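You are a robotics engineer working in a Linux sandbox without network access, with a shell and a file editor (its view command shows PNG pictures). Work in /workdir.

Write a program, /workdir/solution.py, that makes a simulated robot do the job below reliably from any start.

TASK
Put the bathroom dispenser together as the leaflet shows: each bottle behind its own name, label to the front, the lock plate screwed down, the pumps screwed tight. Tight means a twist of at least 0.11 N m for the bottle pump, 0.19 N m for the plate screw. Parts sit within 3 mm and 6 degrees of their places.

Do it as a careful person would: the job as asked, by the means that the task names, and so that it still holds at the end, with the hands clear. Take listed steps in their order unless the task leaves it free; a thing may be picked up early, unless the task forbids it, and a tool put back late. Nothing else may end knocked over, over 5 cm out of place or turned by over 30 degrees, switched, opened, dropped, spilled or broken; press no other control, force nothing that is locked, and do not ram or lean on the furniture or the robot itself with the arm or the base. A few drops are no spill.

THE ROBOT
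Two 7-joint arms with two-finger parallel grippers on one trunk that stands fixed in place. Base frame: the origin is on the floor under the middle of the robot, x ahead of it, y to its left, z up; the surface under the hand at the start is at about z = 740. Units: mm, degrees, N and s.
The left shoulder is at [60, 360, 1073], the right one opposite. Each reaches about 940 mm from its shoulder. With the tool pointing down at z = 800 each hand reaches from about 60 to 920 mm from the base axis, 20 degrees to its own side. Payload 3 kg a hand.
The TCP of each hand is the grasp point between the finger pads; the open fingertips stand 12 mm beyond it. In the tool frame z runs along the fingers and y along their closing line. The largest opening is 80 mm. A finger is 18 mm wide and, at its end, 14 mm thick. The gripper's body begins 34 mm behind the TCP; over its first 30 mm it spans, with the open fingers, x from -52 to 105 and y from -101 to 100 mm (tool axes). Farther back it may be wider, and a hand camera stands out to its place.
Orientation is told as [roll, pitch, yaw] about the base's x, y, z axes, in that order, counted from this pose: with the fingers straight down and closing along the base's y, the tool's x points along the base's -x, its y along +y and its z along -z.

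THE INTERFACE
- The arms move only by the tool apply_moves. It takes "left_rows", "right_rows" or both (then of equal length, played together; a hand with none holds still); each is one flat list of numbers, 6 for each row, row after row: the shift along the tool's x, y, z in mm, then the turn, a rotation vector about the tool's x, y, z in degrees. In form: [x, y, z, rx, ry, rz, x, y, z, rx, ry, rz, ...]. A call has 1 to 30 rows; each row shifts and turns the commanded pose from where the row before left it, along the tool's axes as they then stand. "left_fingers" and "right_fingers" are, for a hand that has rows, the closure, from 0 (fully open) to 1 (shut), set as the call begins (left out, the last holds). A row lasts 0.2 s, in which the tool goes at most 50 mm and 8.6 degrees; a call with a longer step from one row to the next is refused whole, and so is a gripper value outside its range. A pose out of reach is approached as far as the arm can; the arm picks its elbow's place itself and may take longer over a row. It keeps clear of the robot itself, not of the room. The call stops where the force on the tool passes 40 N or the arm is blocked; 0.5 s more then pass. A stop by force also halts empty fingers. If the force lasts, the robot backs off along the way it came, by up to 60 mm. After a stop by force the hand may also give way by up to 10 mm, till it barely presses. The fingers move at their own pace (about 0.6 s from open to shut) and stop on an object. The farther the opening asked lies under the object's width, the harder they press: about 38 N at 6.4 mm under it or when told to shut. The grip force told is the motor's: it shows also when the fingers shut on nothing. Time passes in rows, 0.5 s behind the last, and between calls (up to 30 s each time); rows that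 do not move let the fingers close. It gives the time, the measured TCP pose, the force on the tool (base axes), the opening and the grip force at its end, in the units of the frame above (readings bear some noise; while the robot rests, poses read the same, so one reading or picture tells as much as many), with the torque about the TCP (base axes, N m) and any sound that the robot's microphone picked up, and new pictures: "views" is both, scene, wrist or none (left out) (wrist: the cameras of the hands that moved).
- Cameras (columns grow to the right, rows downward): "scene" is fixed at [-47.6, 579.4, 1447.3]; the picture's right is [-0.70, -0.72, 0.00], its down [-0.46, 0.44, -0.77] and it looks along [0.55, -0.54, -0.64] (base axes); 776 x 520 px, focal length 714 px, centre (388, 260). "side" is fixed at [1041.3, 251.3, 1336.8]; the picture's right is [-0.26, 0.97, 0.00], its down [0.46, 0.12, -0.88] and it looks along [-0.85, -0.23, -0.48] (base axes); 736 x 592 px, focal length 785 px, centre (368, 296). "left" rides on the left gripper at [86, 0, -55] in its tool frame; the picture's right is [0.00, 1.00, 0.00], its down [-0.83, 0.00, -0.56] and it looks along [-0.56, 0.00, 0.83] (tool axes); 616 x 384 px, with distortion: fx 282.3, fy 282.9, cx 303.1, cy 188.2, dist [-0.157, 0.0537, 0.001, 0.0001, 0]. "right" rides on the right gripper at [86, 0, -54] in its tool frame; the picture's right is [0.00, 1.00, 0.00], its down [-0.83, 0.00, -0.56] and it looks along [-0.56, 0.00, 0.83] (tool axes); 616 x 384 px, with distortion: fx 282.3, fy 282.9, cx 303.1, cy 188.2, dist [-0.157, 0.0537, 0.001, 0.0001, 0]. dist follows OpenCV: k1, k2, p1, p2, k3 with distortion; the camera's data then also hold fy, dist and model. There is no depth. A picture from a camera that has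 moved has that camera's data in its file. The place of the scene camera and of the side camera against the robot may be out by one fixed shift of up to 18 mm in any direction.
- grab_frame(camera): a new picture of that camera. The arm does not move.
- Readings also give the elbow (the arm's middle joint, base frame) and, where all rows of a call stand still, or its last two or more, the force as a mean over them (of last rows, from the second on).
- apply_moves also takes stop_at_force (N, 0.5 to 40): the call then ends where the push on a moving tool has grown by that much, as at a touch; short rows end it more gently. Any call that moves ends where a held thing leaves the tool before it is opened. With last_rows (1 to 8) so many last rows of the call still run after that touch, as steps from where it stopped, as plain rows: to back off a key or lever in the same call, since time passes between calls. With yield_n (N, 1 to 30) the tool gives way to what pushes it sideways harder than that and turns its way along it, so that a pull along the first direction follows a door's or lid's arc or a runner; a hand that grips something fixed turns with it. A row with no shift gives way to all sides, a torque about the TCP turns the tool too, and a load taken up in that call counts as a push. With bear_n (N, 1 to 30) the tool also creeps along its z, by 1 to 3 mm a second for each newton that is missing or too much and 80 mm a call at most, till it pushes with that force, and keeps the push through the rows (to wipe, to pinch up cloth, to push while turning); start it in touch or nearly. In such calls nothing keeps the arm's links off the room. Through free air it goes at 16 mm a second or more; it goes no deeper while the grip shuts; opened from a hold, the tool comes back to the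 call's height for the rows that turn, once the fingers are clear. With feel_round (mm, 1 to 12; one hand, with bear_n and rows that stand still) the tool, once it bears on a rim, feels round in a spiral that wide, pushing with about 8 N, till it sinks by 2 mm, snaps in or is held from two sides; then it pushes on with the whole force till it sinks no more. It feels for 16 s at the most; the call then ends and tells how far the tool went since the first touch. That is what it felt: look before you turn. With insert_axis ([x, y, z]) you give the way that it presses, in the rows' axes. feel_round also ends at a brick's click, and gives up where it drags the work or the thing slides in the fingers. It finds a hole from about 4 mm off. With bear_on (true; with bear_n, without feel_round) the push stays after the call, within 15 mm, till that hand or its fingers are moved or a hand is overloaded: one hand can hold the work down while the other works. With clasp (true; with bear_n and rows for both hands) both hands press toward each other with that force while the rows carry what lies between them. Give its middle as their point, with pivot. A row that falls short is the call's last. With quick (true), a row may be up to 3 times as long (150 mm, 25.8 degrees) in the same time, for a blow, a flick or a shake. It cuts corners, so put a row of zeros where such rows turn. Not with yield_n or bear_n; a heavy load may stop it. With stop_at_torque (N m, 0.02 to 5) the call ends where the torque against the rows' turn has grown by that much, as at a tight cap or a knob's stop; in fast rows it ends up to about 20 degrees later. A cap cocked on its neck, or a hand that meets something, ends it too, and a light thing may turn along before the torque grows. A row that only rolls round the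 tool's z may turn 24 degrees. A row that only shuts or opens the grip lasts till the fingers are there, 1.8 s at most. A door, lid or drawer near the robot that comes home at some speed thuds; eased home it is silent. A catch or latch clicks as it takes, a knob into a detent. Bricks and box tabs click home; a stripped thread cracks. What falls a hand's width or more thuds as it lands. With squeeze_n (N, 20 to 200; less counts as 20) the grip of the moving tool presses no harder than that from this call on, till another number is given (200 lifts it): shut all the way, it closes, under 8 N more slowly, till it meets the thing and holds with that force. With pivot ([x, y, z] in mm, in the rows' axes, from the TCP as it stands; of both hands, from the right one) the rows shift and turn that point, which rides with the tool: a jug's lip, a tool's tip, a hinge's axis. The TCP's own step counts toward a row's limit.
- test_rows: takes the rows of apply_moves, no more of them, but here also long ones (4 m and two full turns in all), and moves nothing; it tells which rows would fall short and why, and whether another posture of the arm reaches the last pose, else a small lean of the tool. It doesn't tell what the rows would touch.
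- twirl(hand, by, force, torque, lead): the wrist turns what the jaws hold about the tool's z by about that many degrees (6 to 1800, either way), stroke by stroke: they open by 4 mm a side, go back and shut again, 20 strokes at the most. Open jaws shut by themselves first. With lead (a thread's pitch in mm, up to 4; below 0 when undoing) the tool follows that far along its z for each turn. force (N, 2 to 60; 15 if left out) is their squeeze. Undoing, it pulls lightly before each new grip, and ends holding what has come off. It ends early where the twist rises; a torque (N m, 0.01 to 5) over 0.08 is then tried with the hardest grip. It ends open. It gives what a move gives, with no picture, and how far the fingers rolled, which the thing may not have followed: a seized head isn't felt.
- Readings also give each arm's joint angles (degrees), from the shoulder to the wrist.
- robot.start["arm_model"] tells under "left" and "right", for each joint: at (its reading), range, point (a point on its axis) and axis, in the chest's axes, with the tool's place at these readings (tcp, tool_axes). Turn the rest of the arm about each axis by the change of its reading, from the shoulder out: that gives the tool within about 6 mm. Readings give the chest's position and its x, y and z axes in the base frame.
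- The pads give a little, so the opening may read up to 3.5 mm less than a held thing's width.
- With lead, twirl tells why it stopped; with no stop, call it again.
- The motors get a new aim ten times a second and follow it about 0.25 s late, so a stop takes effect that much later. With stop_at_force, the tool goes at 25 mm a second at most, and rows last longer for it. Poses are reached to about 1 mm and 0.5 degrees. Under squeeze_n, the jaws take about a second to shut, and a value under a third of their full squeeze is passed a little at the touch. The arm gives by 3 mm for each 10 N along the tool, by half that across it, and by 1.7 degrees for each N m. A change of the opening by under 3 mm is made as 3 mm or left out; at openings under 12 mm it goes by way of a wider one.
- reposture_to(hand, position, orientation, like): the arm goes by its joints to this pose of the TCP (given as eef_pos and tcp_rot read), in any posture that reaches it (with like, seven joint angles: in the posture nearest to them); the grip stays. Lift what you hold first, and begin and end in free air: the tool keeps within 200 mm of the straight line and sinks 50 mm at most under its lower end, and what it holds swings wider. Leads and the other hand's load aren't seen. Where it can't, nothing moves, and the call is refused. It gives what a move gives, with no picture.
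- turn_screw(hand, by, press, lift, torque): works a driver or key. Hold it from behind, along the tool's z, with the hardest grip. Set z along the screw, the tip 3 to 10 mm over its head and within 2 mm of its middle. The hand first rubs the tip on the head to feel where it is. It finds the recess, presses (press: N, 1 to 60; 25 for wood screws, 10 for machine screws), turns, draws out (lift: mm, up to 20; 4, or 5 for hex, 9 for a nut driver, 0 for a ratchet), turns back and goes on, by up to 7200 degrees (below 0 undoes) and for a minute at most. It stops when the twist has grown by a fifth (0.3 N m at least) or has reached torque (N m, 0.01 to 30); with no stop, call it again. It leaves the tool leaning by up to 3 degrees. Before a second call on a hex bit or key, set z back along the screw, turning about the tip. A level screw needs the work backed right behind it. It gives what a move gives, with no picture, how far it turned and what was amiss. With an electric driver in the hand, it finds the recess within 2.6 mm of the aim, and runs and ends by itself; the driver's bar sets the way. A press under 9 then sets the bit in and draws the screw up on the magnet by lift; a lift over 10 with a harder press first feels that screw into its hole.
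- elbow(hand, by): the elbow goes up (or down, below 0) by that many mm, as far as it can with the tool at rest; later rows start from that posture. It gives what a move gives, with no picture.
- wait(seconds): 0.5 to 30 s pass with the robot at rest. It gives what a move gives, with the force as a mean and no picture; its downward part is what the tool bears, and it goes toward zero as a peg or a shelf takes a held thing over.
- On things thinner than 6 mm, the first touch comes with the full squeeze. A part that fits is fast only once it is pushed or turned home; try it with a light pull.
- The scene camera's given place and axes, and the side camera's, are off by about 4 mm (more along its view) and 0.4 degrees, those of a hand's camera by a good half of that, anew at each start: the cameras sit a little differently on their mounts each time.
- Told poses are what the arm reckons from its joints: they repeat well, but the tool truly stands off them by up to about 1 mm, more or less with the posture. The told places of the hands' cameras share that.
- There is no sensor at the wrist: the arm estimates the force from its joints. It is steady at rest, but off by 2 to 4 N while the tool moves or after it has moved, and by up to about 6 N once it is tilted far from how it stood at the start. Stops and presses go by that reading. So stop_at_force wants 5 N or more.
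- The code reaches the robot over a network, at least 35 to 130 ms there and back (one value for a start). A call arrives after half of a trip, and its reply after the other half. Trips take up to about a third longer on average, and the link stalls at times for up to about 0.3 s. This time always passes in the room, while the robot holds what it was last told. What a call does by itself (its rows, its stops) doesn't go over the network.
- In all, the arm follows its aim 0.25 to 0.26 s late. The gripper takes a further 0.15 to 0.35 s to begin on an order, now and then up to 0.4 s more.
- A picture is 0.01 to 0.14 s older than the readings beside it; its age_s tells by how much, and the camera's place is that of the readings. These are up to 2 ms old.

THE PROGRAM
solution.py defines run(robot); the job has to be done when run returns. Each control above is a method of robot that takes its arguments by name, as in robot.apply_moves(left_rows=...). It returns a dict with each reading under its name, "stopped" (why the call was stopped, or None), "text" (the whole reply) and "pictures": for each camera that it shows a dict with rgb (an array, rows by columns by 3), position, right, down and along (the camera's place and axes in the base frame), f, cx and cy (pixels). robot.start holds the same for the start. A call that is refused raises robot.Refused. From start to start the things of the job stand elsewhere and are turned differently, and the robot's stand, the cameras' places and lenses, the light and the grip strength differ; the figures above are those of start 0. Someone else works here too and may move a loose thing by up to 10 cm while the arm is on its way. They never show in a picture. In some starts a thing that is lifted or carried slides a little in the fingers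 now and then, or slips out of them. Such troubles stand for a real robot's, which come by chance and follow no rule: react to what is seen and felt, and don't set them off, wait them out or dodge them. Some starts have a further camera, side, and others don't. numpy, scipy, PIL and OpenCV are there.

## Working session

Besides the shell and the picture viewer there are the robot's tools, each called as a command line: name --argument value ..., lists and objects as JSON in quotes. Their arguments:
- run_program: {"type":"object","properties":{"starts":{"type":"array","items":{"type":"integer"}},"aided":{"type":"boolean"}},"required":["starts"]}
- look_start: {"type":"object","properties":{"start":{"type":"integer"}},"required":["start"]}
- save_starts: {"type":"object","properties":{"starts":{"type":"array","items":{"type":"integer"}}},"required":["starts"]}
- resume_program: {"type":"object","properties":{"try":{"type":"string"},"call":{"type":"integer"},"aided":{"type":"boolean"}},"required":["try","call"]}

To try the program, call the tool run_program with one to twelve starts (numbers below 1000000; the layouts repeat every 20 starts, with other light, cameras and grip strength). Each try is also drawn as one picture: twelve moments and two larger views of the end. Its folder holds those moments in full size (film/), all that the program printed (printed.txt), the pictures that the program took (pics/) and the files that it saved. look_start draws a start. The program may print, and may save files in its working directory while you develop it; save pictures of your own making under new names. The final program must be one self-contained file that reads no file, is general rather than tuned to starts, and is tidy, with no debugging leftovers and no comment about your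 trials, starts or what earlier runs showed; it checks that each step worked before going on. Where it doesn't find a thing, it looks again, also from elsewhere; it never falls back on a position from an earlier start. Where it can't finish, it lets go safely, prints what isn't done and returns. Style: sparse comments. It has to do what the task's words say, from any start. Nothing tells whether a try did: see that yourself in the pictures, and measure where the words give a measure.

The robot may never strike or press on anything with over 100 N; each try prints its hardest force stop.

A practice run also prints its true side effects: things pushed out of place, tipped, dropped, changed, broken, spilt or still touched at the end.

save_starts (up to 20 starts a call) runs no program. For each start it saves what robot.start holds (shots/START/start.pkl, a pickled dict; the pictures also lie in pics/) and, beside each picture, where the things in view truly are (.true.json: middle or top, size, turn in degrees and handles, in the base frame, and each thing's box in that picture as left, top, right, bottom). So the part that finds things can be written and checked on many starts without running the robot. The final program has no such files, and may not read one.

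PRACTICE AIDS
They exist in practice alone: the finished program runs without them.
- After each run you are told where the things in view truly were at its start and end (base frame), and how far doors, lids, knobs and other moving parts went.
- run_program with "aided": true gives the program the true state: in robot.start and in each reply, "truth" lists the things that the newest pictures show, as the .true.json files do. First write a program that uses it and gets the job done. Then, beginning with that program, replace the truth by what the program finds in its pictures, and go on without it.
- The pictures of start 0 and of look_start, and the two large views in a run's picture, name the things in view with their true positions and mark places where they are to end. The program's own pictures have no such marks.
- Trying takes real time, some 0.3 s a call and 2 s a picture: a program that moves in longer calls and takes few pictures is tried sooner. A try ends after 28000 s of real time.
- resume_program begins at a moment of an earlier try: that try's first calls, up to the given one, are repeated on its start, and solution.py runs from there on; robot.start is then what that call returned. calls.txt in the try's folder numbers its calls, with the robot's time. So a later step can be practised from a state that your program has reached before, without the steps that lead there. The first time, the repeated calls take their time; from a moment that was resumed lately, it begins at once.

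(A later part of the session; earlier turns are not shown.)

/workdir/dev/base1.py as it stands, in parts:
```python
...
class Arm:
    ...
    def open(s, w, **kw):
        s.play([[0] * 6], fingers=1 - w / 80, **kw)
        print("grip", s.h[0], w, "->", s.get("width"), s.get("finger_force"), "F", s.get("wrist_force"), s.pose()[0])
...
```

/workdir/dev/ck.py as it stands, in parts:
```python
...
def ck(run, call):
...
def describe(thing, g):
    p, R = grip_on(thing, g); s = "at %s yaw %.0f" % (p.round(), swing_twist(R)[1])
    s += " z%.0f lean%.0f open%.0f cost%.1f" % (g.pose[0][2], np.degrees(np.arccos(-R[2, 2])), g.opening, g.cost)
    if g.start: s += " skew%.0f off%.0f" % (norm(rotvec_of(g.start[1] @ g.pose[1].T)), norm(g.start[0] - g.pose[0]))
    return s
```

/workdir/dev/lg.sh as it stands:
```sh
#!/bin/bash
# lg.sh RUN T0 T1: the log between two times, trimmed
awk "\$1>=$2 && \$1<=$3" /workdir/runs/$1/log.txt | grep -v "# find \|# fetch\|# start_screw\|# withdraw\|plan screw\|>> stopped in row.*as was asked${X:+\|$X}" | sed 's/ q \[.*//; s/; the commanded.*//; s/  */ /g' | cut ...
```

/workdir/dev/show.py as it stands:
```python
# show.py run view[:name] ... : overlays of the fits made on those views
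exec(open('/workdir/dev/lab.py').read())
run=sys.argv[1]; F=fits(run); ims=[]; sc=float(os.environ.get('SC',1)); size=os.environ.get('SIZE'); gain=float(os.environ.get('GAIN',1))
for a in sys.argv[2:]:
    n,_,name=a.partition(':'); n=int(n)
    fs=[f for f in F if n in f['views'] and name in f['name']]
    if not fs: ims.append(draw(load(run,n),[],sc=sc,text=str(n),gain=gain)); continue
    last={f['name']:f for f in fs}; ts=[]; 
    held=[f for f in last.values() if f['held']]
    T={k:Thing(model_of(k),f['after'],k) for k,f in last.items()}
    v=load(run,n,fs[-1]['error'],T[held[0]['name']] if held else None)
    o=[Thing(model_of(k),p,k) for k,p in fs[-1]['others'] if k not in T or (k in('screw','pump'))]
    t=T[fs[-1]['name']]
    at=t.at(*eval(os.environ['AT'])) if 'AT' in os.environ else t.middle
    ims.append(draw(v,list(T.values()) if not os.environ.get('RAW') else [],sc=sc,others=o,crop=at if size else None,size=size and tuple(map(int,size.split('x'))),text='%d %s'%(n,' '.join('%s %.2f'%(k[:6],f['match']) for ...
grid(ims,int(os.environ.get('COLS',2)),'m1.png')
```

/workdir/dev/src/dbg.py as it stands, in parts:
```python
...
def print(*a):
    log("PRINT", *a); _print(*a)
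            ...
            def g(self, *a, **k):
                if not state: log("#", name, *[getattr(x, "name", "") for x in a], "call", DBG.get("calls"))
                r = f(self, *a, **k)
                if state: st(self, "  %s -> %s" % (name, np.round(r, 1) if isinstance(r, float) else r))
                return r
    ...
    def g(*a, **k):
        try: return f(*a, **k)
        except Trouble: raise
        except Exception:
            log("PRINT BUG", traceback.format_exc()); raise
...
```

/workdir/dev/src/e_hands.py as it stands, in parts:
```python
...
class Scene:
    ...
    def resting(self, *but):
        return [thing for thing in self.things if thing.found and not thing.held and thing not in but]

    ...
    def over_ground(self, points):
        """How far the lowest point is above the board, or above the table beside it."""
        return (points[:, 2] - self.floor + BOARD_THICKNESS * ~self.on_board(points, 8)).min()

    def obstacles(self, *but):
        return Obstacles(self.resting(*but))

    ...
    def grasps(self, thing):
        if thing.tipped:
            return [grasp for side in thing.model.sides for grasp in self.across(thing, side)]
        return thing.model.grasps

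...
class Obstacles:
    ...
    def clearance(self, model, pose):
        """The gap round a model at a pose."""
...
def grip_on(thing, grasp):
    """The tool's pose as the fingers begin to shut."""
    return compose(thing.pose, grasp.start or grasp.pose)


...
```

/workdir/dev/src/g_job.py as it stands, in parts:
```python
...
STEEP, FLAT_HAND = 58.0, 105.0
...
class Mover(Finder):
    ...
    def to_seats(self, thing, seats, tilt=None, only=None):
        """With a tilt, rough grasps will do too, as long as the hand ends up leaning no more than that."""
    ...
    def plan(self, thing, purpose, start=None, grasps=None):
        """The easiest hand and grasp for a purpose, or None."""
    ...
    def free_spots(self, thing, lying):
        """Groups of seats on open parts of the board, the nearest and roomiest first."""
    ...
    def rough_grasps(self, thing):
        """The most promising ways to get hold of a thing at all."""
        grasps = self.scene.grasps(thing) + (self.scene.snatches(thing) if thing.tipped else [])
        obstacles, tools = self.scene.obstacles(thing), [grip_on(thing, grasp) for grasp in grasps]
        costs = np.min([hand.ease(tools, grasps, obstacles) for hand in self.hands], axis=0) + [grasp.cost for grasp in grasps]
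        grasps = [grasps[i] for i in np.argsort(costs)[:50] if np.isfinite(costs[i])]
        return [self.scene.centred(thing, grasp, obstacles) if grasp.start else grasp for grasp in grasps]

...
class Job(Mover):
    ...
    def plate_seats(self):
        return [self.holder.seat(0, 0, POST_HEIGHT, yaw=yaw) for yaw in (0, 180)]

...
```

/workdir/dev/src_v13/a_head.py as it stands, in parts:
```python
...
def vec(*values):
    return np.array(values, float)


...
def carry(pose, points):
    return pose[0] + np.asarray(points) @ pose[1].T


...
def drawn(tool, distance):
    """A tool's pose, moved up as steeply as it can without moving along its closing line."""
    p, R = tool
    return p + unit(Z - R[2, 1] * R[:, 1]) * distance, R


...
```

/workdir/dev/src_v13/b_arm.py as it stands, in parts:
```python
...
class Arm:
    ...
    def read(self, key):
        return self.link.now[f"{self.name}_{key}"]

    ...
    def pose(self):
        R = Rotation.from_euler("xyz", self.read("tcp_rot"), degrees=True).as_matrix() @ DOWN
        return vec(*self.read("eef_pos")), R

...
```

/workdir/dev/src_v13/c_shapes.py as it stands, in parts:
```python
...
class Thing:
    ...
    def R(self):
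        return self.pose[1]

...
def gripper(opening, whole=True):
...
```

```bash
cd /workdir; X="settle\| view \|is_caught\|fit holder\|nudge\|low way\|# hover\|=====" W=140 dev/lg.sh 056_start99 0 3000 | awk '/# return_driver/ && !s {s=1} s && /# set_pump/ {exit} s' | head -56
```

```text
 856 # return_driver call 565
 856 # hand_over screwdriver call 565
 860 PRINT Could not put the screwdriver back: the screwdriver slipped in the fingers.
 869 # find_load call 573
 870 fit screwdrive m0.22 v86 [ 484.7 14.7 1009.3] yaw 89.9 tilt 125.2 d [ 2.1 2.2 -1.4] 0.2 HELD | err 1.9 -12.0 -51.6 tyaw -180 tilt 33
 870 fit screwdrive m0.36 v86 [ 474.8 8.7 1013.4] yaw 59.9 tilt 121.4 d [-6.1 -3.1 2.1] 0.9 HELD | err 35.5 -26.0 -41.8 tyaw -180 tilt 33
 881 # return_driver call 577
 881 # hand_over screwdriver call 577
 894 fit screwdrive m0.38 v88 [479.9 14.7 847. ] yaw 88.9 tilt 109.8 d [-3.3 1.5 2.2] 1.1 HELD | err -1.2 0.6 -48.5 tyaw -180 tilt 20
 894 PRINT Could not put the screwdriver back: the screwdriver is not where it was.
 907 # find_load call 589
 907 fit screwdrive m0.09 v89 [ 484.2 13.7 1016.7] yaw 91.2 tilt 110.1 d [ 1.7 0.8 -0.3] 1.1 HELD | err 0.3 -0.5 -51.3 tyaw -180 tilt 20
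 907 fit screwdrive m0.12 v89 [ 479.4 9.3 1012.3] yaw 88.9 tilt 110.0 d [-3.1 -3.7 1.3] 1.0 HELD | err -0.7 -4.9 -55.7 tyaw -180 tilt 20
 907 fit screwdrive m0.13 v89 [ 483.4 10.8 1005.8] yaw 90.6 tilt 110.0 d [ 0.9 -2.2 0.9] 0.7 HELD | err 0.3 -3.4 -62.1 tyaw -180 tilt 20
 907 fit screwdrive m0.15 v89 [ 477. 7.8 1012.8] yaw 87.7 tilt 110.1 d [-5.5 -5.1 1.8] 2.1 HELD | err -1.3 -6.4 -55.2 tyaw -180 tilt 20
 907 fit screwdrive m0.17 v89 [ 482.4 8.5 1006.5] yaw 89.7 tilt 110.1 d [-0. -4.4 1.6] 0.3 HELD | err 1.0 -5.7 -61.5 tyaw -180 tilt 20
 907 fit screwdrive m0.24 v89 [ 487.4 9.4 1018.3] yaw 60.4 tilt 107.4 d [ 0.8 -2.7 1. ] 2.1 HELD | err 53.5 -15.9 -45.3 tyaw -180 tilt 20
 916 # return_driver call 593
 916 # hand_over screwdriver call 593
 930 fit screwdrive m0.36 v91 [479.8 13.6 844.2] yaw 88.3 tilt 110.1 d [-3.1 0.8 0.7] 1.2 HELD | err -1.2 -0.7 -50.9 tyaw -180 tilt 20
 930 fit screwdrive m0.39 v91 [478.8 7.8 835.1] yaw 87.8 tilt 110.1 d [-4.1 -4.9 3.6] 1.6 HELD | err -1.5 -6.5 -60.0 tyaw -180 tilt 20
 930 PRINT Could not put the screwdriver back: the screwdriver is not where it was.
 942 # find_load call 605
 943 fit screwdrive m0.11 v92 [ 486.6 15.1 1016.7] yaw 89.0 tilt 110.0 d [ 4. 1.9 -0.7] 0.5 HELD | err 5.3 0.9 -52.2 tyaw -180 tilt 20
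 943 fit screwdrive m0.15 v92 [ 479.6 8.2 1013.1] yaw 87.8 tilt 110.0 d [-2.9 -5. 1.7] 1.7 HELD | err 0.4 -6.0 -55.8 tyaw -180 tilt 20
 943 fit screwdrive m0.21 v92 [ 488.4 10.6 1018.4] yaw 60.5 tilt 107.5 d [ 1.7 -1.8 0.7] 1.5 HELD | err 53.3 -14.7 -46.3 tyaw -180 tilt 20
 943 fit screwdrive m0.24 v92 [ 491.3 10.4 1018.3] yaw 61.5 tilt 107.8 d [-1.4 -1.9 0.6] 0.6 HELD | err 54.6 -14.2 -46.8 tyaw -180 tilt 20
 952 # return_driver call 609
 952 # hand_over screwdriver call 609
 965 fit screwdrive m0.37 v94 [479.6 13.4 846.4] yaw 88.8 tilt 109.8 d [-2.2 0. 1.8] 1.0 HELD | err -1.4 -0.7 -49.2 tyaw -180 tilt 20
 965 fit screwdrive m0.39 v94 [479.3 13.8 833.6] yaw 89.6 tilt 109.8 d [-2.5 0.4 1.1] 0.2 HELD | err -3.1 -0.3 -62.0 tyaw -180 tilt 20
 965 PRINT Could not take stock: the screwdriver is not where it was.
 977 # find_load call 621
 978 fit screwdrive m0.11 v95 [ 486.6 14.7 1016.2] yaw 91.7 tilt 109.8 d [ 4.2 1.5 -0.5] 1.8 HELD | err 0.7 0.6 -51.3 tyaw -180 tilt 20
 978 fit screwdrive m0.14 v95 [ 480.1 9.1 1012.3] yaw 90.1 tilt 109.8 d [-2.3 -4.1 1.5] 0.2 HELD | err -3.0 -4.9 -55.3 tyaw -180 tilt 20
 978 fit screwdrive m0.17 v95 [ 482.3 7.9 1006.7] yaw 88.2 tilt 109.8 d [-0.1 -5.3 2. ] 1.5 HELD | err 2.3 -6.2 -60.9 tyaw -180 tilt 20
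 978 fit screwdrive m0.22 v95 [ 489. 10.7 1017.7] yaw 61.3 tilt 107.5 d [ 2.4 -1.7 0.7] 1.1 HELD | err 52.7 -14.0 -46.0 tyaw -180 tilt 20
 978 fit screwdrive m0.27 v95 [ 491.5 9.9 1017.9] yaw 62.2 tilt 107.7 d [-1.1 -2.5 0.9] 0.2 HELD | err 53.8 -14.1 -46.1 tyaw -180 tilt 20
 987 # return_driver call 625
 987 # hand_over screwdriver call 625
1000 fit screwdrive m0.42 v97 [481. 12.2 846.1] yaw 89.1 tilt 110.2 d [-1.7 -0.6 2.4] 0.8 HELD | err -1.4 -2.0 -49.0 tyaw -179 tilt 20
1000 PRINT Could not put the screwdriver back: the screwdriver is not where it was.
1011 >> stopped in row 6 (right hand): the held thing left the tool
1011 # find_load call 637
1012 fit screwdrive m0.08 v98 [483.5 11.7 906.6] yaw 89.2 tilt 110.0 d [ 1.2 -0.7 0.3] 0.7 HELD | err 5.9 32.6 106.7 tyaw -178 tilt 0
1012 fit screwdrive m0.12 v98 [480. 12.3 906.4] yaw 97.3 tilt 109.8 d [-0.4 -0. -0. ] 1.0 HELD | err -11.2 32.4 106.7 tyaw -178 tilt 0
1012 fit screwdrive m0.14 v98 [475.3 9.3 907.3] yaw 116.7 tilt 108.3 d [-1.1 -1.7 0.5] 0.7 HELD | err -47.2 20.8 110.2 tyaw -178 tilt 0
1012 fit screwdrive m0.17 v98 [475.2 16.5 898.8] yaw 88.9 tilt 110.0 d [-1.1 4.1 -1.5] 0.9 HELD | err -2.0 37.3 98.9 tyaw -178 tilt 0
1020 PRINT Could not take stock: the screwdriver slipped in the fingers.
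1036 # return_driver call 651
1047 # spot screwdriver call 657
1047 fit screwdrive m0.08 v100,101,102 [ 700. -453.7 766.3] yaw -82.8 tilt 92.8 d [14.2 -4.3 0. ] 4.8 
1047 fit screwdrive m0.13 v100,101,102 [ 712.3 -447.6 766.3] yaw -91.6 tilt 92.8 d [-1.3 1.8 0. ] 1.4 
1047 fit screwdrive m0.14 v100,101,102 [ 352.9 -249.9 969.2] yaw 26.5 tilt 166.3 d [ 4.2 -4.8 2.2] 6.7 
1047 fit screwdrive m0.21 v100,101,102 [ 340.5 -236.8 967.1] yaw -12.0 tilt 149.4 d [-8.2 8.3 -3.1] 2.7 
1047 fit screwdrive m0.25 v100,101,102 [ 409.9 -267.3 989.2] yaw 24.6 tilt 173.2 d [1.2 7.8 8.2] 7.4 
```

```bash
cd /workdir; X="settle\| view \|is_caught\|fit holder\|nudge\|low way\|# hover\|=====\|bottle\|fit sh\|fit lo[t]" W=140 dev/lg.sh 056_start90 230 620 | head -40
```

```text
 231 >> heard: thud
 231 >> stopped in row 10 (right hand): the held thing left the tool
 246 # take_plate call 143
 258 # spot lock plate call 149
 258 fit lock plate m0.45 v42,43,44 [ 415.3 -169.1 761.8] yaw 0.3 tilt 0.0 d [-1.2 -1.8 0. ] 0.3 | err 0.3 0.9 1.3 tyaw 0 tilt 5
 258 fit lock plate m1.00 v42,43,44 [ 415.2 -169.2 760.8] yaw 0.4 tilt 4.7 d [-1.3 -4.8 1. ] 4.7 | err 0.2 0.6 0.3 tyaw 0 tilt 5
 285 fit lock plate m1.00 v45 [ 415.5 -169.3 760.8] yaw 0.3 tilt 4.7 d [ 0.3 -0.1 0. ] 0.1 | err 0.5 0.5 0.3 tyaw 0 tilt 5
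 285 plan lock plate None 0.2s
 285 # shift lock plate call 151
 285 plan lock plate None 0.2s
 285 # sweep lock plate call 151
 285 # push lock plate call 151
 300 fit lock plate m1.00 v46 [ 416.4 -168.8 760.8] yaw 0.6 tilt 4.7 d [0.9 0.5 0. ] 0.3 | err 1.4 1.0 0.3 tyaw 0 tilt 5
 307 sink -> False l [404. -9.8 769.9] [0.1, 0.2, 4.4] F [-0.7, 0.8, 0.9] Tz -0.05 w 0.0
 308 sink -> False l [404.4 -9.6 764. ] [0.1, 0.2, 4.4] F [-0.4, 0.0, 1.7] Tz 0.06 w 0.0
 311 sink -> False l [406.5 -43.9 764.5] [0.0, 0.2, 4.4] F [0.5, 1.3, 0.9] Tz 0.08 w 0.0
 324 fit lock plate m0.99 v47 [ 417.8 -193.8 760.8] yaw 1.0 tilt 4.7 d [-1. 5. 0.] 0.5 | err -0.2 -0.0 1.3 tyaw 1 tilt 4
 324 plan lock plate None 0.2s
 324 PRINT Could not take the lock plate: no hand can get at the lock plate.
 333 @ unwind right [-48. -26. 75. 136. 15. 68. -46.] -> [-28. -30. -0. 145. -0. 65. -28.] [ 400. -540. 1090.]
 342 # take_plate call 183
 346 fit lock plate m0.99 v49 [ 418. -194.3 760.8] yaw 1.1 tilt 4.7 d [ 0.2 -0.5 0. ] 0.0 | err 0.0 -0.5 1.3 tyaw 1 tilt 4
 346 plan lock plate None 0.1s
 346 # shift lock plate call 185
 346 plan lock plate None 0.1s
 346 # sweep lock plate call 185
 346 # push lock plate call 185
 368 fit lock plate m1.00 v50 [ 418.2 -193.1 760.8] yaw 1.2 tilt 4.7 d [0.2 1.2 0. ] 0.1 | err 0.3 0.7 1.3 tyaw 1 tilt 4
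 372 sink -> False l [ 373.9 -176.1 769. ] [-0.2, 0.0, -112.2] F [-0.2, 0.4, 2.3] Tz 0.14 w 0.0
 373 sink -> False l [ 373.6 -176. 762.7] [-0.2, -0.1, -112.3] F [-1.2, 0.9, 1.8] Tz 0.02 w 0.0
 376 sink -> False l [ 405.4 -189.3 762.9] [-0.2, 0.0, -112.2] F [-0.8, -0.4, 1.0] Tz 0.01 w 0.0
 389 fit lock plate m0.46 v51 [ 445. -204.2 760.8] yaw -1.7 tilt 4.7 d [-1.4 0.4 0. ] 2.9 | err 2.0 -2.4 3.3 tyaw -2 tilt 21
 389 plan lock plate None 0.2s
 389 PRINT Could not take the lock plate: no hand can get at the lock plate.
 402 # take_plate call 212
 406 fit lock plate m0.44 v53 [ 445. -202.8 760.8] yaw -1.7 tilt 4.7 d [0.1 1.4 0. ] 0.0 | err 2.0 -1.0 3.3 tyaw -2 tilt 21
 414 fit lock plate m0.33 v54 [ 446.3 -204. 760.8] yaw -3.3 tilt 4.7 d [1.3 0.3 0. ] 1.6 | err 3.3 -2.2 3.3 tyaw -2 tilt 21
 425 @ elbow right [-42. -42. 69. 151. 48. 58. 20.] 1326.0 -> [ -4. -19. 31. 154. 14. 43. 45.] 1395.0
 426 # spot lock plate call 223
 426 fit lock plate m0.42 v55,56,57 [ 444.1 -202.7 761.8] yaw -1.5 tilt 0.0 d [-0.9 -1.1 0. ] 1.5 | err 1.1 -0.7 4.3 tyaw -2 tilt 21
```

```bash
cd /workdir; awk '$1>=850 && $1<=895' runs/056_start99/log.txt | grep -v "fit " | cut -c1-150 | tr -s ' ' | head -14; python dev/show.py 056_start99 86 88 2>&1 | tail -2
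```

```text
 850 >> stopped in row 26 (right hand): the torque grew by the amount asked; the commanded pose is now the measured one
 851 @ nudge 0.27
 852 @ nudge 0.34
 852 @ drive r True idle -0.06 | err 0.9 -0.0 -1.5 tyaw -67 tilt 0
 856 ===== put the screwdriver back call 565
 856 # return_driver call 565
 856 # hand_over screwdriver call 565
 860 PRINT Could not put the screwdriver back: the screwdriver slipped in the fingers.
 866 is_caught -> False r [482.7 30.2 878.5] [54.7, -0.1, 0.0] F [-2.1, -1.4, -0.5] Tz -0.35 w 19.6
 869 # find_load call 573
 870 view 86 right [ 482.8 30.2 1052.2] [54.7, -0.1, 0.0] q [ 17 -1 19 132 80 43 -25] elb [ 120 -315 1391]
 870 # find holder call 574
 881 view 87 left [ 560.7 -122.8 931.1] [0.0, -14.1, -29.8] q [ 17 33 30 103 -31 38 35] elb [ 268 253 1301]
 881 ===== put the screwdriver back call 577
```

View /workdir/viz/m1.png

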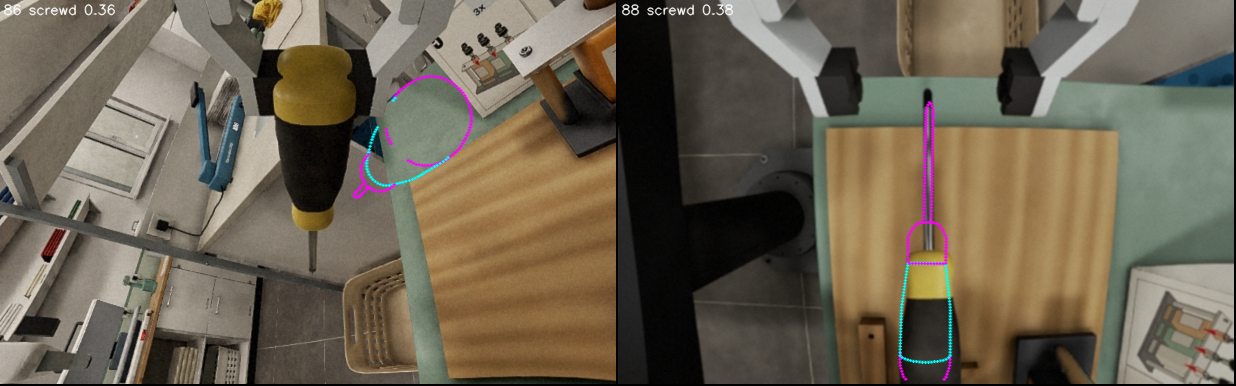

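```bash
cd /workdir; cat dev/ck.py | head -30; sed -n '/^PLATE = /,/^HOLE/p' dev/src/c_shapes.py | cut -c1-200; sed -n '/^PALM/,/^@lru/p' dev/src/c_shapes.py | cut -c1-200; sed -n '/^FIXTURES/,/^$/p;/^LENGTHWISE/p' dev/src/c_shapes.py | cut -c1-200; sed -n '/^class Thing/,/^# /p' dev/src/c_shapes.py | grep -A4 "def tipped\|def lies\|def fallen\|def crosswise\|def suspect" | grep -v "^--\|^$\|@prop" | cut -c1-170; ls runs/056_start90/state*
```

```text
# loads a checkpoint offline: job = ck('049_start37', 594)
exec(open('/workdir/dev/lab.py').read())
import io, json
def log(*a): pass
def st(*a): pass
def vs_truth(t): return ''
def ck(run, call):
    start = pickle.load(open('/workdir/shots/0/start.pkl', 'rb'))
    class Rb: pass
    d = {k: v for k, v in globals().items() if isinstance(v, (type, Model))}; d.update({"B" + k: v for k, v in BOTTLES.items()}); d.update(robot=Rb(), now=dict(start))
    class U(pickle.Unpickler):
        def persistent_load(self, k): return d[k]
        def find_class(self, m, n): return globals()[n] if n in globals() and m not in ('collections', 'builtins') and not m.startswith('numpy') else super().find_class(m, n)
    job = U(open(f'{rundir(run)}/state{call:03d}.pkl', 'rb')).load()[0]
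    for h in job.hands:
        p, R = h.aim; h.link.now.update({h.name + '_eef_pos': p, h.name + '_tcp_rot': Rotation.from_matrix(R @ DOWN).as_euler('xyz', degrees=True), h.name + '_joint angles': h.seed(p, R)})
    return job
def describe(thing, g):
    p, R = grip_on(thing, g); s = "at %s yaw %.0f" % (p.round(), swing_twist(R)[1])
    s += " z%.0f lean%.0f open%.0f cost%.1f" % (g.pose[0][2], np.degrees(np.arccos(-R[2, 2])), g.opening, g.cost)
    if g.start: s += " skew%.0f off%.0f" % (norm(rotvec_of(g.start[1] @ g.pose[1].T)), norm(g.start[0] - g.pose[0]))
    return s
PLATE = Model(
    [block((-22, 22), (-134, 134), (0, PLATE_THICKNESS), "light", outlined=False)],
    rims=[(rectangle(22, 134, PLATE_THICKNESS), SHINY)]
    + [(ring((0, y, PLATE_THICKNESS), 13), -1) for y in POCKETS]
    + [(ring((0, y, PLATE_THICKNESS), 2.75, 12), -1) for y in POSTS],
    spots=[("light", 0.9, border(18, 130, 6)), ("grey", 0.1, border(18, 130, 6)), ("light", -0.6, border(28, 140, 6)),
           ("light", -0.4, np.vstack([ring((0, y, 6), 7, 4) for y in POCKETS]))],
    stances=[Stance(LEVEL, height, range(-90, 90, 3)) for height in (REST_HEIGHT, 0)],
    grasps=from_above([(0, 0, 10), (0, 0, 12.7)], (90, -90), 60, 44)
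    + [Grasp((vec(0, y, z), spin(X * lean) @ pointing(yaw)), 60, 44, abs(y) / 50 + abs(lean) / 20, True)
       for y in (0, 35, -35, 70, -70, 105, -105) for z, lean in ((8, 0), (12.7, 0), (8, 35), (8, -35)) for yaw in (90, -90)]
    + [Grasp((vec(-19 * np.sin(np.radians(roll)), y, 2.5), spin(Y * -roll) @ pointing(yaw)), 24, 5, 2 + abs(y) / 50, True)
       for y in (35, -35, 105, -105) for roll in (90, -90) for yaw in (90, -90)],
    in_hand=(FIRM, SLID), rolls=(0, 25, -25, 55, -55, 90), doubles=LENGTHWISE)
HOLE = Model([rod([(-1, 5), (0, 5)], outlined=False)], rims=[(ring((0, 0, 0), 2.9, 16), -1)])
PALM = Solid(np.vstack([lattice((-19, 19), (-102, 102), (-110, -39)), lattice((-18, 18), (-97, 97), -34),
                        ring((0, 0, -97), 32, 8)]))
HAND_BODY = [block((-53, -19), (-16, 16), (-81, -45)), block((75, 108), (-13, 13), (-83, -47)),
             Solid(np.vstack([lattice(20, (-8, 8), (-102, -86)), lattice(80, (-8, 8), (-78, -62))])),
             rod([(-300, 62), (-150, 62), (-108, 46)]), block((-31, 31), (-95, 95), (-155, -104))]


@lru_cache(None)
LENGTHWISE = [upright((0, y, 0)) for y in range(-98, 99, 14) if y]
FIXTURES = Model(
    [rod([(0, 12), (STAND_HEIGHT, 12)], "grey", at=at) for at in STANDS]
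    + [block((-112, -88), (73, 157), (0, BLOCK_HEIGHT), "wood")]
    + [block((-45, 5), (y - 5, y + 5), (0, REST_HEIGHT), "wood", outlined=False) for y in (-90, 90)], spacing=4.0)

    def crosswise(self):
        return self.held and self.carrier.grasp.rough
    def rides_on(self, other):
        return isinstance(self.carrier, Thing) and (self.carrier is other or self.carrier.rides_on(other))
    def lies(self):
        return abs(self.R[2, 2]) < 0.7
    def fallen(self):
        """Whether it has to be stood up before it can be used."""
        return self.crosswise if self.held else bool(self.R[2, 2] < 0.9)
    def tipped(self):
        """Whether it rests on its side, and is to be gripped across."""
        return bool(self.fallen and self.model.sides)
    def suspect(self):
        """Whether it is at a place where a closer look has missed it before."""
        return any(norm(self.middle - phantom) < 8 for phantom in self.phantoms)
runs/056_start90/state000.pkl
runs/056_start90/state037.pkl
runs/056_start90/state073.pkl
runs/056_start90/state116.pkl
runs/056_start90/state129.pkl
runs/056_start90/state143.pkl
runs/056_start90/state183.pkl
runs/056_start90/state212.pkl
runs/056_start90/state255.pkl
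runs/056_start90/state283.pkl
runs/056_start90/state309.pkl
runs/056_start90/state338.pkl
runs/056_start90/state365.pkl
runs/056_start90/state394.pkl
runs/056_start90/state421.pkl
runs/056_start90/state450.pkl
runs/056_start90/state476.pkl
runs/056_start90/state503.pkl
runs/056_start90/state531.pkl
```

```bash
cd /workdir; cat > /tmp/t.py <<'EOF'
exec(open('/workdir/dev/ck.py').read())
job = ck('056_start90', 183); pl = job.plate
pl.pose = (vec(415.3,-169.2,760.8), pl.R)
print([(t.name, (t.p-job.board.p).round()) for t in job.scene.resting()])
gs = job.rough_grasps(pl); print(len(gs)); [print(describe(pl,g), g.pose[0].round()) for g in gs[:8]]
purpose = job.to_seats(pl, job.plate_seats(), only=job.right)
n=0
for stops in itertools.islice(job.free_spots(pl, False), 40):
    for s in stops[:]:
        on = job.plan(pl, purpose, s.pose); on2 = job.plan(pl, job.to_seats(pl, job.plate_seats()), s.pose)
        p = job.plan(pl, job.to_seats(pl,[s],STEEP), grasps=gs)
        if s.yaw>-91 and s.yaw<89: print((s.p-job.board.p).round(), round(s.yaw), on and round(on.cost,1), on2 and round(on2.cost,1), p and round(p.cost,1))
EOF
python /tmp/t.py 2>&1 | tail -40 | cut -c1-400
```

```text
[('stands', array([0., 0., 0.])), ('leaflet', array([0., 0., 0.])), ('holder', array([85.,  0.,  0.])), ('lock plate', array([ -13., -120.,   11.])), ('screwdriver', array([-100.,   42.,   17.])), ('shampoo bottle', array([85., 70., 12.])), ('shower gel bottle', array([ 70., 289.,   0.])), ('lotion bottle', array([ 85., -70.,  12.])), ('screw', array([-67., 101.,   5.])), ('screw', array([-84., 18
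0
[ -1. 225.   0.] -90 1.6 1.6 None
```

```bash
cd /workdir; cat > /tmp/t.py <<'EOF'
exec(open('/workdir/dev/ck.py').read())
job = ck('056_start90', 183); pl = job.plate
pl.pose = (vec(415.3,-169.2,760.8), pl.R); print(pl.R.round(2), job.scene.floor)
ob = job.scene.obstacles(pl)
for g in job.scene.grasps(pl):
    if abs(g.pose[0][1])>60 and g.pose[0][1]>0 and g.width>10:
        t = grip_on(pl,g); m = gripper(g.opening)
        worst = min(job.scene.resting(pl), key=lambda o: min(Obstacles([o]).clearance(m, drawn(t,h)) for h in (4,15,35,70)))
        print(g.pose[0].round(), describe(pl,g)[:52], 'ground %.1f'%job.scene.over_ground(carry(t,m.corners)), worst.name, round(min(ob.clearance(m, drawn(t,h)) for h in (4,15,35,70)),1))
EOF
python /tmp/t.py 2>&1 | tail -40 | cut -c1-200; sed -n 1,60p dev/mc.py | cut -c1-220
```

```text
[[ 1.   -0.02  0.01]
 [ 0.02  1.   -0.08]
 [-0.01  0.08  1.  ]] 749.7887851592768
[ 0. 70.  8.] at [ 414. -100.  774.] yaw 91 z8 lean5 open60 cost1. ground 11.7 lotion bottle -22.3
[ 0. 70.  8.] at [ 414. -100.  774.] yaw -89 z8 lean5 open60 cost1 ground 11.7 lotion bottle -22.3
[ 0. 70. 13.] at [ 414. -100.  779.] yaw 91 z13 lean5 open60 cost1 ground 16.4 lotion bottle -22.3
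[ 0. 70. 13.] at [ 414. -100.  779.] yaw -89 z13 lean5 open60 cost ground 16.4 lotion bottle -22.3
[ 0. 70.  8.] at [ 414. -100.  774.] yaw 91 z8 lean40 open60 cost3 ground -8.2 lotion bottle -21.7
[ 0. 70.  8.] at [ 414. -100.  774.] yaw -89 z8 lean40 open60 cost ground 9.2 lotion bottle -21.7
[ 0. 70.  8.] at [ 414. -100.  774.] yaw 91 z8 lean30 open60 cost3 ground 9.3 lotion bottle -1.4
[ 0. 70.  8.] at [ 414. -100.  774.] yaw -89 z8 lean30 open60 cost ground 9.3 lotion bottle -1.4
[  0. 105.   8.] at [414. -65. 777.] yaw 91 z8 lean5 open60 cost2.1 ground 14.6 lotion bottle 1.5
[  0. 105.   8.] at [414. -65. 777.] yaw -89 z8 lean5 open60 cost2.1 ground 14.6 lotion bottle 1.5
[  0. 105.  13.] at [414. -66. 782.] yaw 91 z13 lean5 open60 cost2.1 ground 19.3 lotion bottle 1.5
[  0. 105.  13.] at [414. -66. 782.] yaw -89 z13 lean5 open60 cost2.1 ground 19.3 lotion bottle 1.5
[  0. 105.   8.] at [414. -65. 777.] yaw 91 z8 lean40 open60 cost3.9 ground -5.3 lotion bottle -22.3
[  0. 105.   8.] at [414. -65. 777.] yaw -89 z8 lean40 open60 cost3.9 ground 12.0 lotion bottle -22.3
[  0. 105.   8.] at [414. -65. 777.] yaw 91 z8 lean30 open60 cost3.9 ground 12.2 shampoo bottle -10.0
[  0. 105.   8.] at [414. -65. 777.] yaw -89 z8 lean30 open60 cost3.9 ground 12.2 shampoo bottle -10.0
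# mc.py KIND N SEED [-v]: random resting poses of a dropped thing; can the step still be done (kinematic mock)?
import sys; ARGS=sys.argv[1:]; __name__='mc'
exec(open('/workdir/dev/mock.py').read())
import builtins, contextlib, io
USED=[]
for name in ('shift','sweep','stand_up','gather'):
    def w(f,name=name):
        def g(self,t,*a):
            p=t.p; r=f(self,t,*a); USED.append(name[:2]+('' if norm(p-t.p)>1 else '-')); return r
        return g
    setattr(Mover,name,w(getattr(Mover,name)))
def state(kind,n,rng):
    m,job=setup(n,rng); job.survey(); H=job.holder
    order=sorted(job.bottles,key=job.pocket.get); order=[order[0],order[2],order[1]]
    k=rng.integers(3) if kind=='bottle' else 2+rng.integers(2) if kind=='plate' else 3
    for b in order[:k]: b.pose=H.seat(0,job.pocket[b],POCKET_FLOOR).pose; b.pass_to(H); job.done.add(b)
    if kind=='bottle':
        if k==2: job.take_plate()
        return m,job,order[k],partial(job.seat_bottle,order[k])
    if kind=='plate': return m,job,job.plate,job.take_plate
    job.plate.pose=H.seat(0,0,POST_HEIGHT).pose; job.plate.pass_to(H); job.done.add(job.plate)
    for s,y in list(zip(job.screws,POSTS[::-1]))[:1 if kind=='screw' else 2]:
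        s.carrier=None; s.pose=job.plate.seat(0,y,9).pose; s.pass_to(job.plate); job.screw_in[y]=s; job.proud[s]=0
    if kind=='screw': job.screws[1].carrier=None; return m,job,job.screws[1],partial(job.start_screw,POSTS[0])
    if kind=='driver': job.driver_home=Thing(DRIVER,job.driver.pose); return m,job,job.driver,partial(job.take_driver,job.screws[0])
    job.done.update(job.screws)
    for p,b in zip(job.pumps[:2],order[:2]): p.carrier=None; p.pose=b.seat(0,0,137).pose; p.pass_to(b); job.pump_on[b]=p
    job.pumps[2].carrier=None; return m,job,job.pumps[2],partial(job.set_pump,order[2])
def case(kind,seed):
    rng=np.random.default_rng(seed); n=int(rng.integers(20)); m,job,t,step=state(kind,n,rng)
    obs=job.scene.obstacles(t); stances=[s for s in t.model.stances if (s[0][2,2]<0.7 or kind=='plate') and abs(s[1]+(t.model.corners@s[0][2]).min())<3]
    while 1:
        tilt,h,_=stances[rng.integers(len(stances))]
        R=spin(Z*rng.uniform(0,360))@tilt
        c=job.board.at(rng.normal(-15,65),rng.normal({'pump':-120,'bottle':80,'screw':60}.get(kind,0),130),0)
        t.pose=(at_height(c-R@t.model.middle,750+h),R)
        if job.scene.on_board(t.middle[None],-8).all() and job.scene.on_board(t.corners,20).all() and obs.clearance(t.model,raised(t.pose,1))>0: break
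    where='L%-2d %s yaw %.0f'%(n,(t.middle-job.board.p)[:2].round(),heading(t.R[:,2] if t.lies else t.R[:,0]))
    USED.clear(); why=''; t0=time.time(); m.seen.clear()
    for i in range(4):
        try: step(); why=''; break
        except Trouble as e:
            why=str(e); job.recover(False)
    bad='; '.join('%s %.0f'%(k[1],v[0]) for k,v in m.seen.items() if 'load hits stands' not in k[1] and 'near' not in k[1] and v[0]<-1)
    return why,'%d %s %s %.0fs %s %s'%(seed,where,' '.join(USED),time.time()-t0,why,bad),bool(bad)
if len(ARGS)>2:
    kind,N,seed=ARGS[0],int(ARGS[1]),int(ARGS[2]); fails=0; sw=0
    for s in range(seed,seed+N):
        why,line,bad=case(kind,s); line=line.replace("hand hits screw","hs"); fails+=bool(why); sw+='sw ' in line
        if why or bad or '-v' in ARGS: print(line,flush=True)
    print(kind,'fails',fails,'of',N,'sweeps',sw)
```

```bash
cd /workdir; sed -n '/def roll/,/^$/p' dev/src/c_shapes.py; sed -n '/^PUMP = /,/^$/p' dev/src/c_shapes.py | cut -c1-200 | grep -n "stances" -A2;  sed -n '/^def bottle_model/,/^BOTTLES/p' dev/src/c_shapes.py | grep "stances" -A2 | cut -c1-200; sed -n '/^class Model/,/def __init__/p' dev/src/c_shapes.py; sed -n '/^class Thing/,/@property/p' dev/src/c_shapes.py; cat dev/show.py | head -20 | cut -c1-200; grep -n "def load_view\|def view_of\|^def " dev/lab.py
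```

```text
    def roll(self):
        """The way down, or the way that the fingers on it point, as an angle about its own axis."""
        return heading(self.local[1][2] if self.held else -self.R[2])

8:    stances=[Stance(spin(Y * 90) @ spin(Z * roll), 16.5, range(0, 360, 3)) for roll in (115, -115)],
9-    grasps=from_above([(0, 0, 0)], (0, 180, 20, 200, -20, 160), 50, 33)
10-    + [Grasp((0 * Z, spin(Y * lean) @ pointing(yaw)), 50, 33, lean / 8) for lean in (15, 25) for yaw in (0, 180)],
        stances=[Stance(LEVEL, 0, range(0, 90, 6)), Stance(spin(Y * 90), 25, range(0, 360, 6))],
        grasps=from_above([(0, 0, 104)], (90, -90, 0, 180), 66, 50)
        + [Grasp((Z * z, pointing(yaw, lean)), 66, 50, 1 + abs(lean) / 15)
class Model:
    """Solids, rims (closed lines with the tone inside them) and spots (colour, weight, points).

    `details` are rims that only show from nearby. `doubles` are poses, in its own frame, in which it looks much the same.
    """

    def __init__(self, solids, rims=(), spots=(), stances=(), grasps=(), sides=(), squeeze=40, spacing=6.0,
class Thing:
    """A model at a pose. The pose is kept in the frame of the hand or thing that carries it, if any."""

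    def __init__(self, model, pose, name="", found=True, carrier=None):
        self.model, self.local, self.name, self.found, self.carrier = model, pose, name, found, carrier
        self.match, self.doubted, self.phantoms = 0.0, None, []

    @property
# show.py run view[:name] ... : overlays of the fits made on those views
exec(open('/workdir/dev/lab.py').read())
run=sys.argv[1]; F=fits(run); ims=[]; sc=float(os.environ.get('SC',1)); size=os.environ.get('SIZE'); gain=float(os.environ.get('GAIN',1))
for a in sys.argv[2:]:
    n,_,name=a.partition(':'); n=int(n)
    fs=[f for f in F if n in f['views'] and name in f['name']]
    if not fs: ims.append(draw(load(run,n),[],sc=sc,text=str(n),gain=gain)); continue
    last={f['name']:f for f in fs}; ts=[]; 
    held=[f for f in last.values() if f['held']]
    T={k:Thing(model_of(k),f['after'],k) for k,f in last.items()}
    v=load(run,n,fs[-1]['error'],T[held[0]['name']] if held else None)
    o=[Thing(model_of(k),p,k) for k,p in fs[-1]['others'] if k not in T or (k in('screw','pump'))]
    t=T[fs[-1]['name']]
    at=t.at(*eval(os.environ['AT'])) if 'AT' in os.environ else t.middle
    ims.append(draw(v,list(T.values()) if not os.environ.get('RAW') else [],sc=sc,others=o,crop=at if size else None,size=size and tuple(map(int,size.split('x'))),text='%d %s'%(n,' '.join('%s %.2f'%(k
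grid(ims,int(os.environ.get('COLS',2)),'m1.png')
8:def model_of(name):
11:def rundir(r): return sorted(glob.glob(f'/workdir/runs/{r}*'))[-1] if '_' in str(r) else sorted(glob.glob(f'/workdir/runs/*_start{r}'))[-1]
12:def fits(run):
18:def load(run, n, error=None, subject=None):
25:def replay(run, f, when='after'):
28:def grid(ims, cols, out, sc=1):
36:def draw(view, things, sc=2, crop=None, others=(), size=None, text='', gain=1):
48:def classes(view):
51:def resid(thing, view, others=(), reach=2):
```

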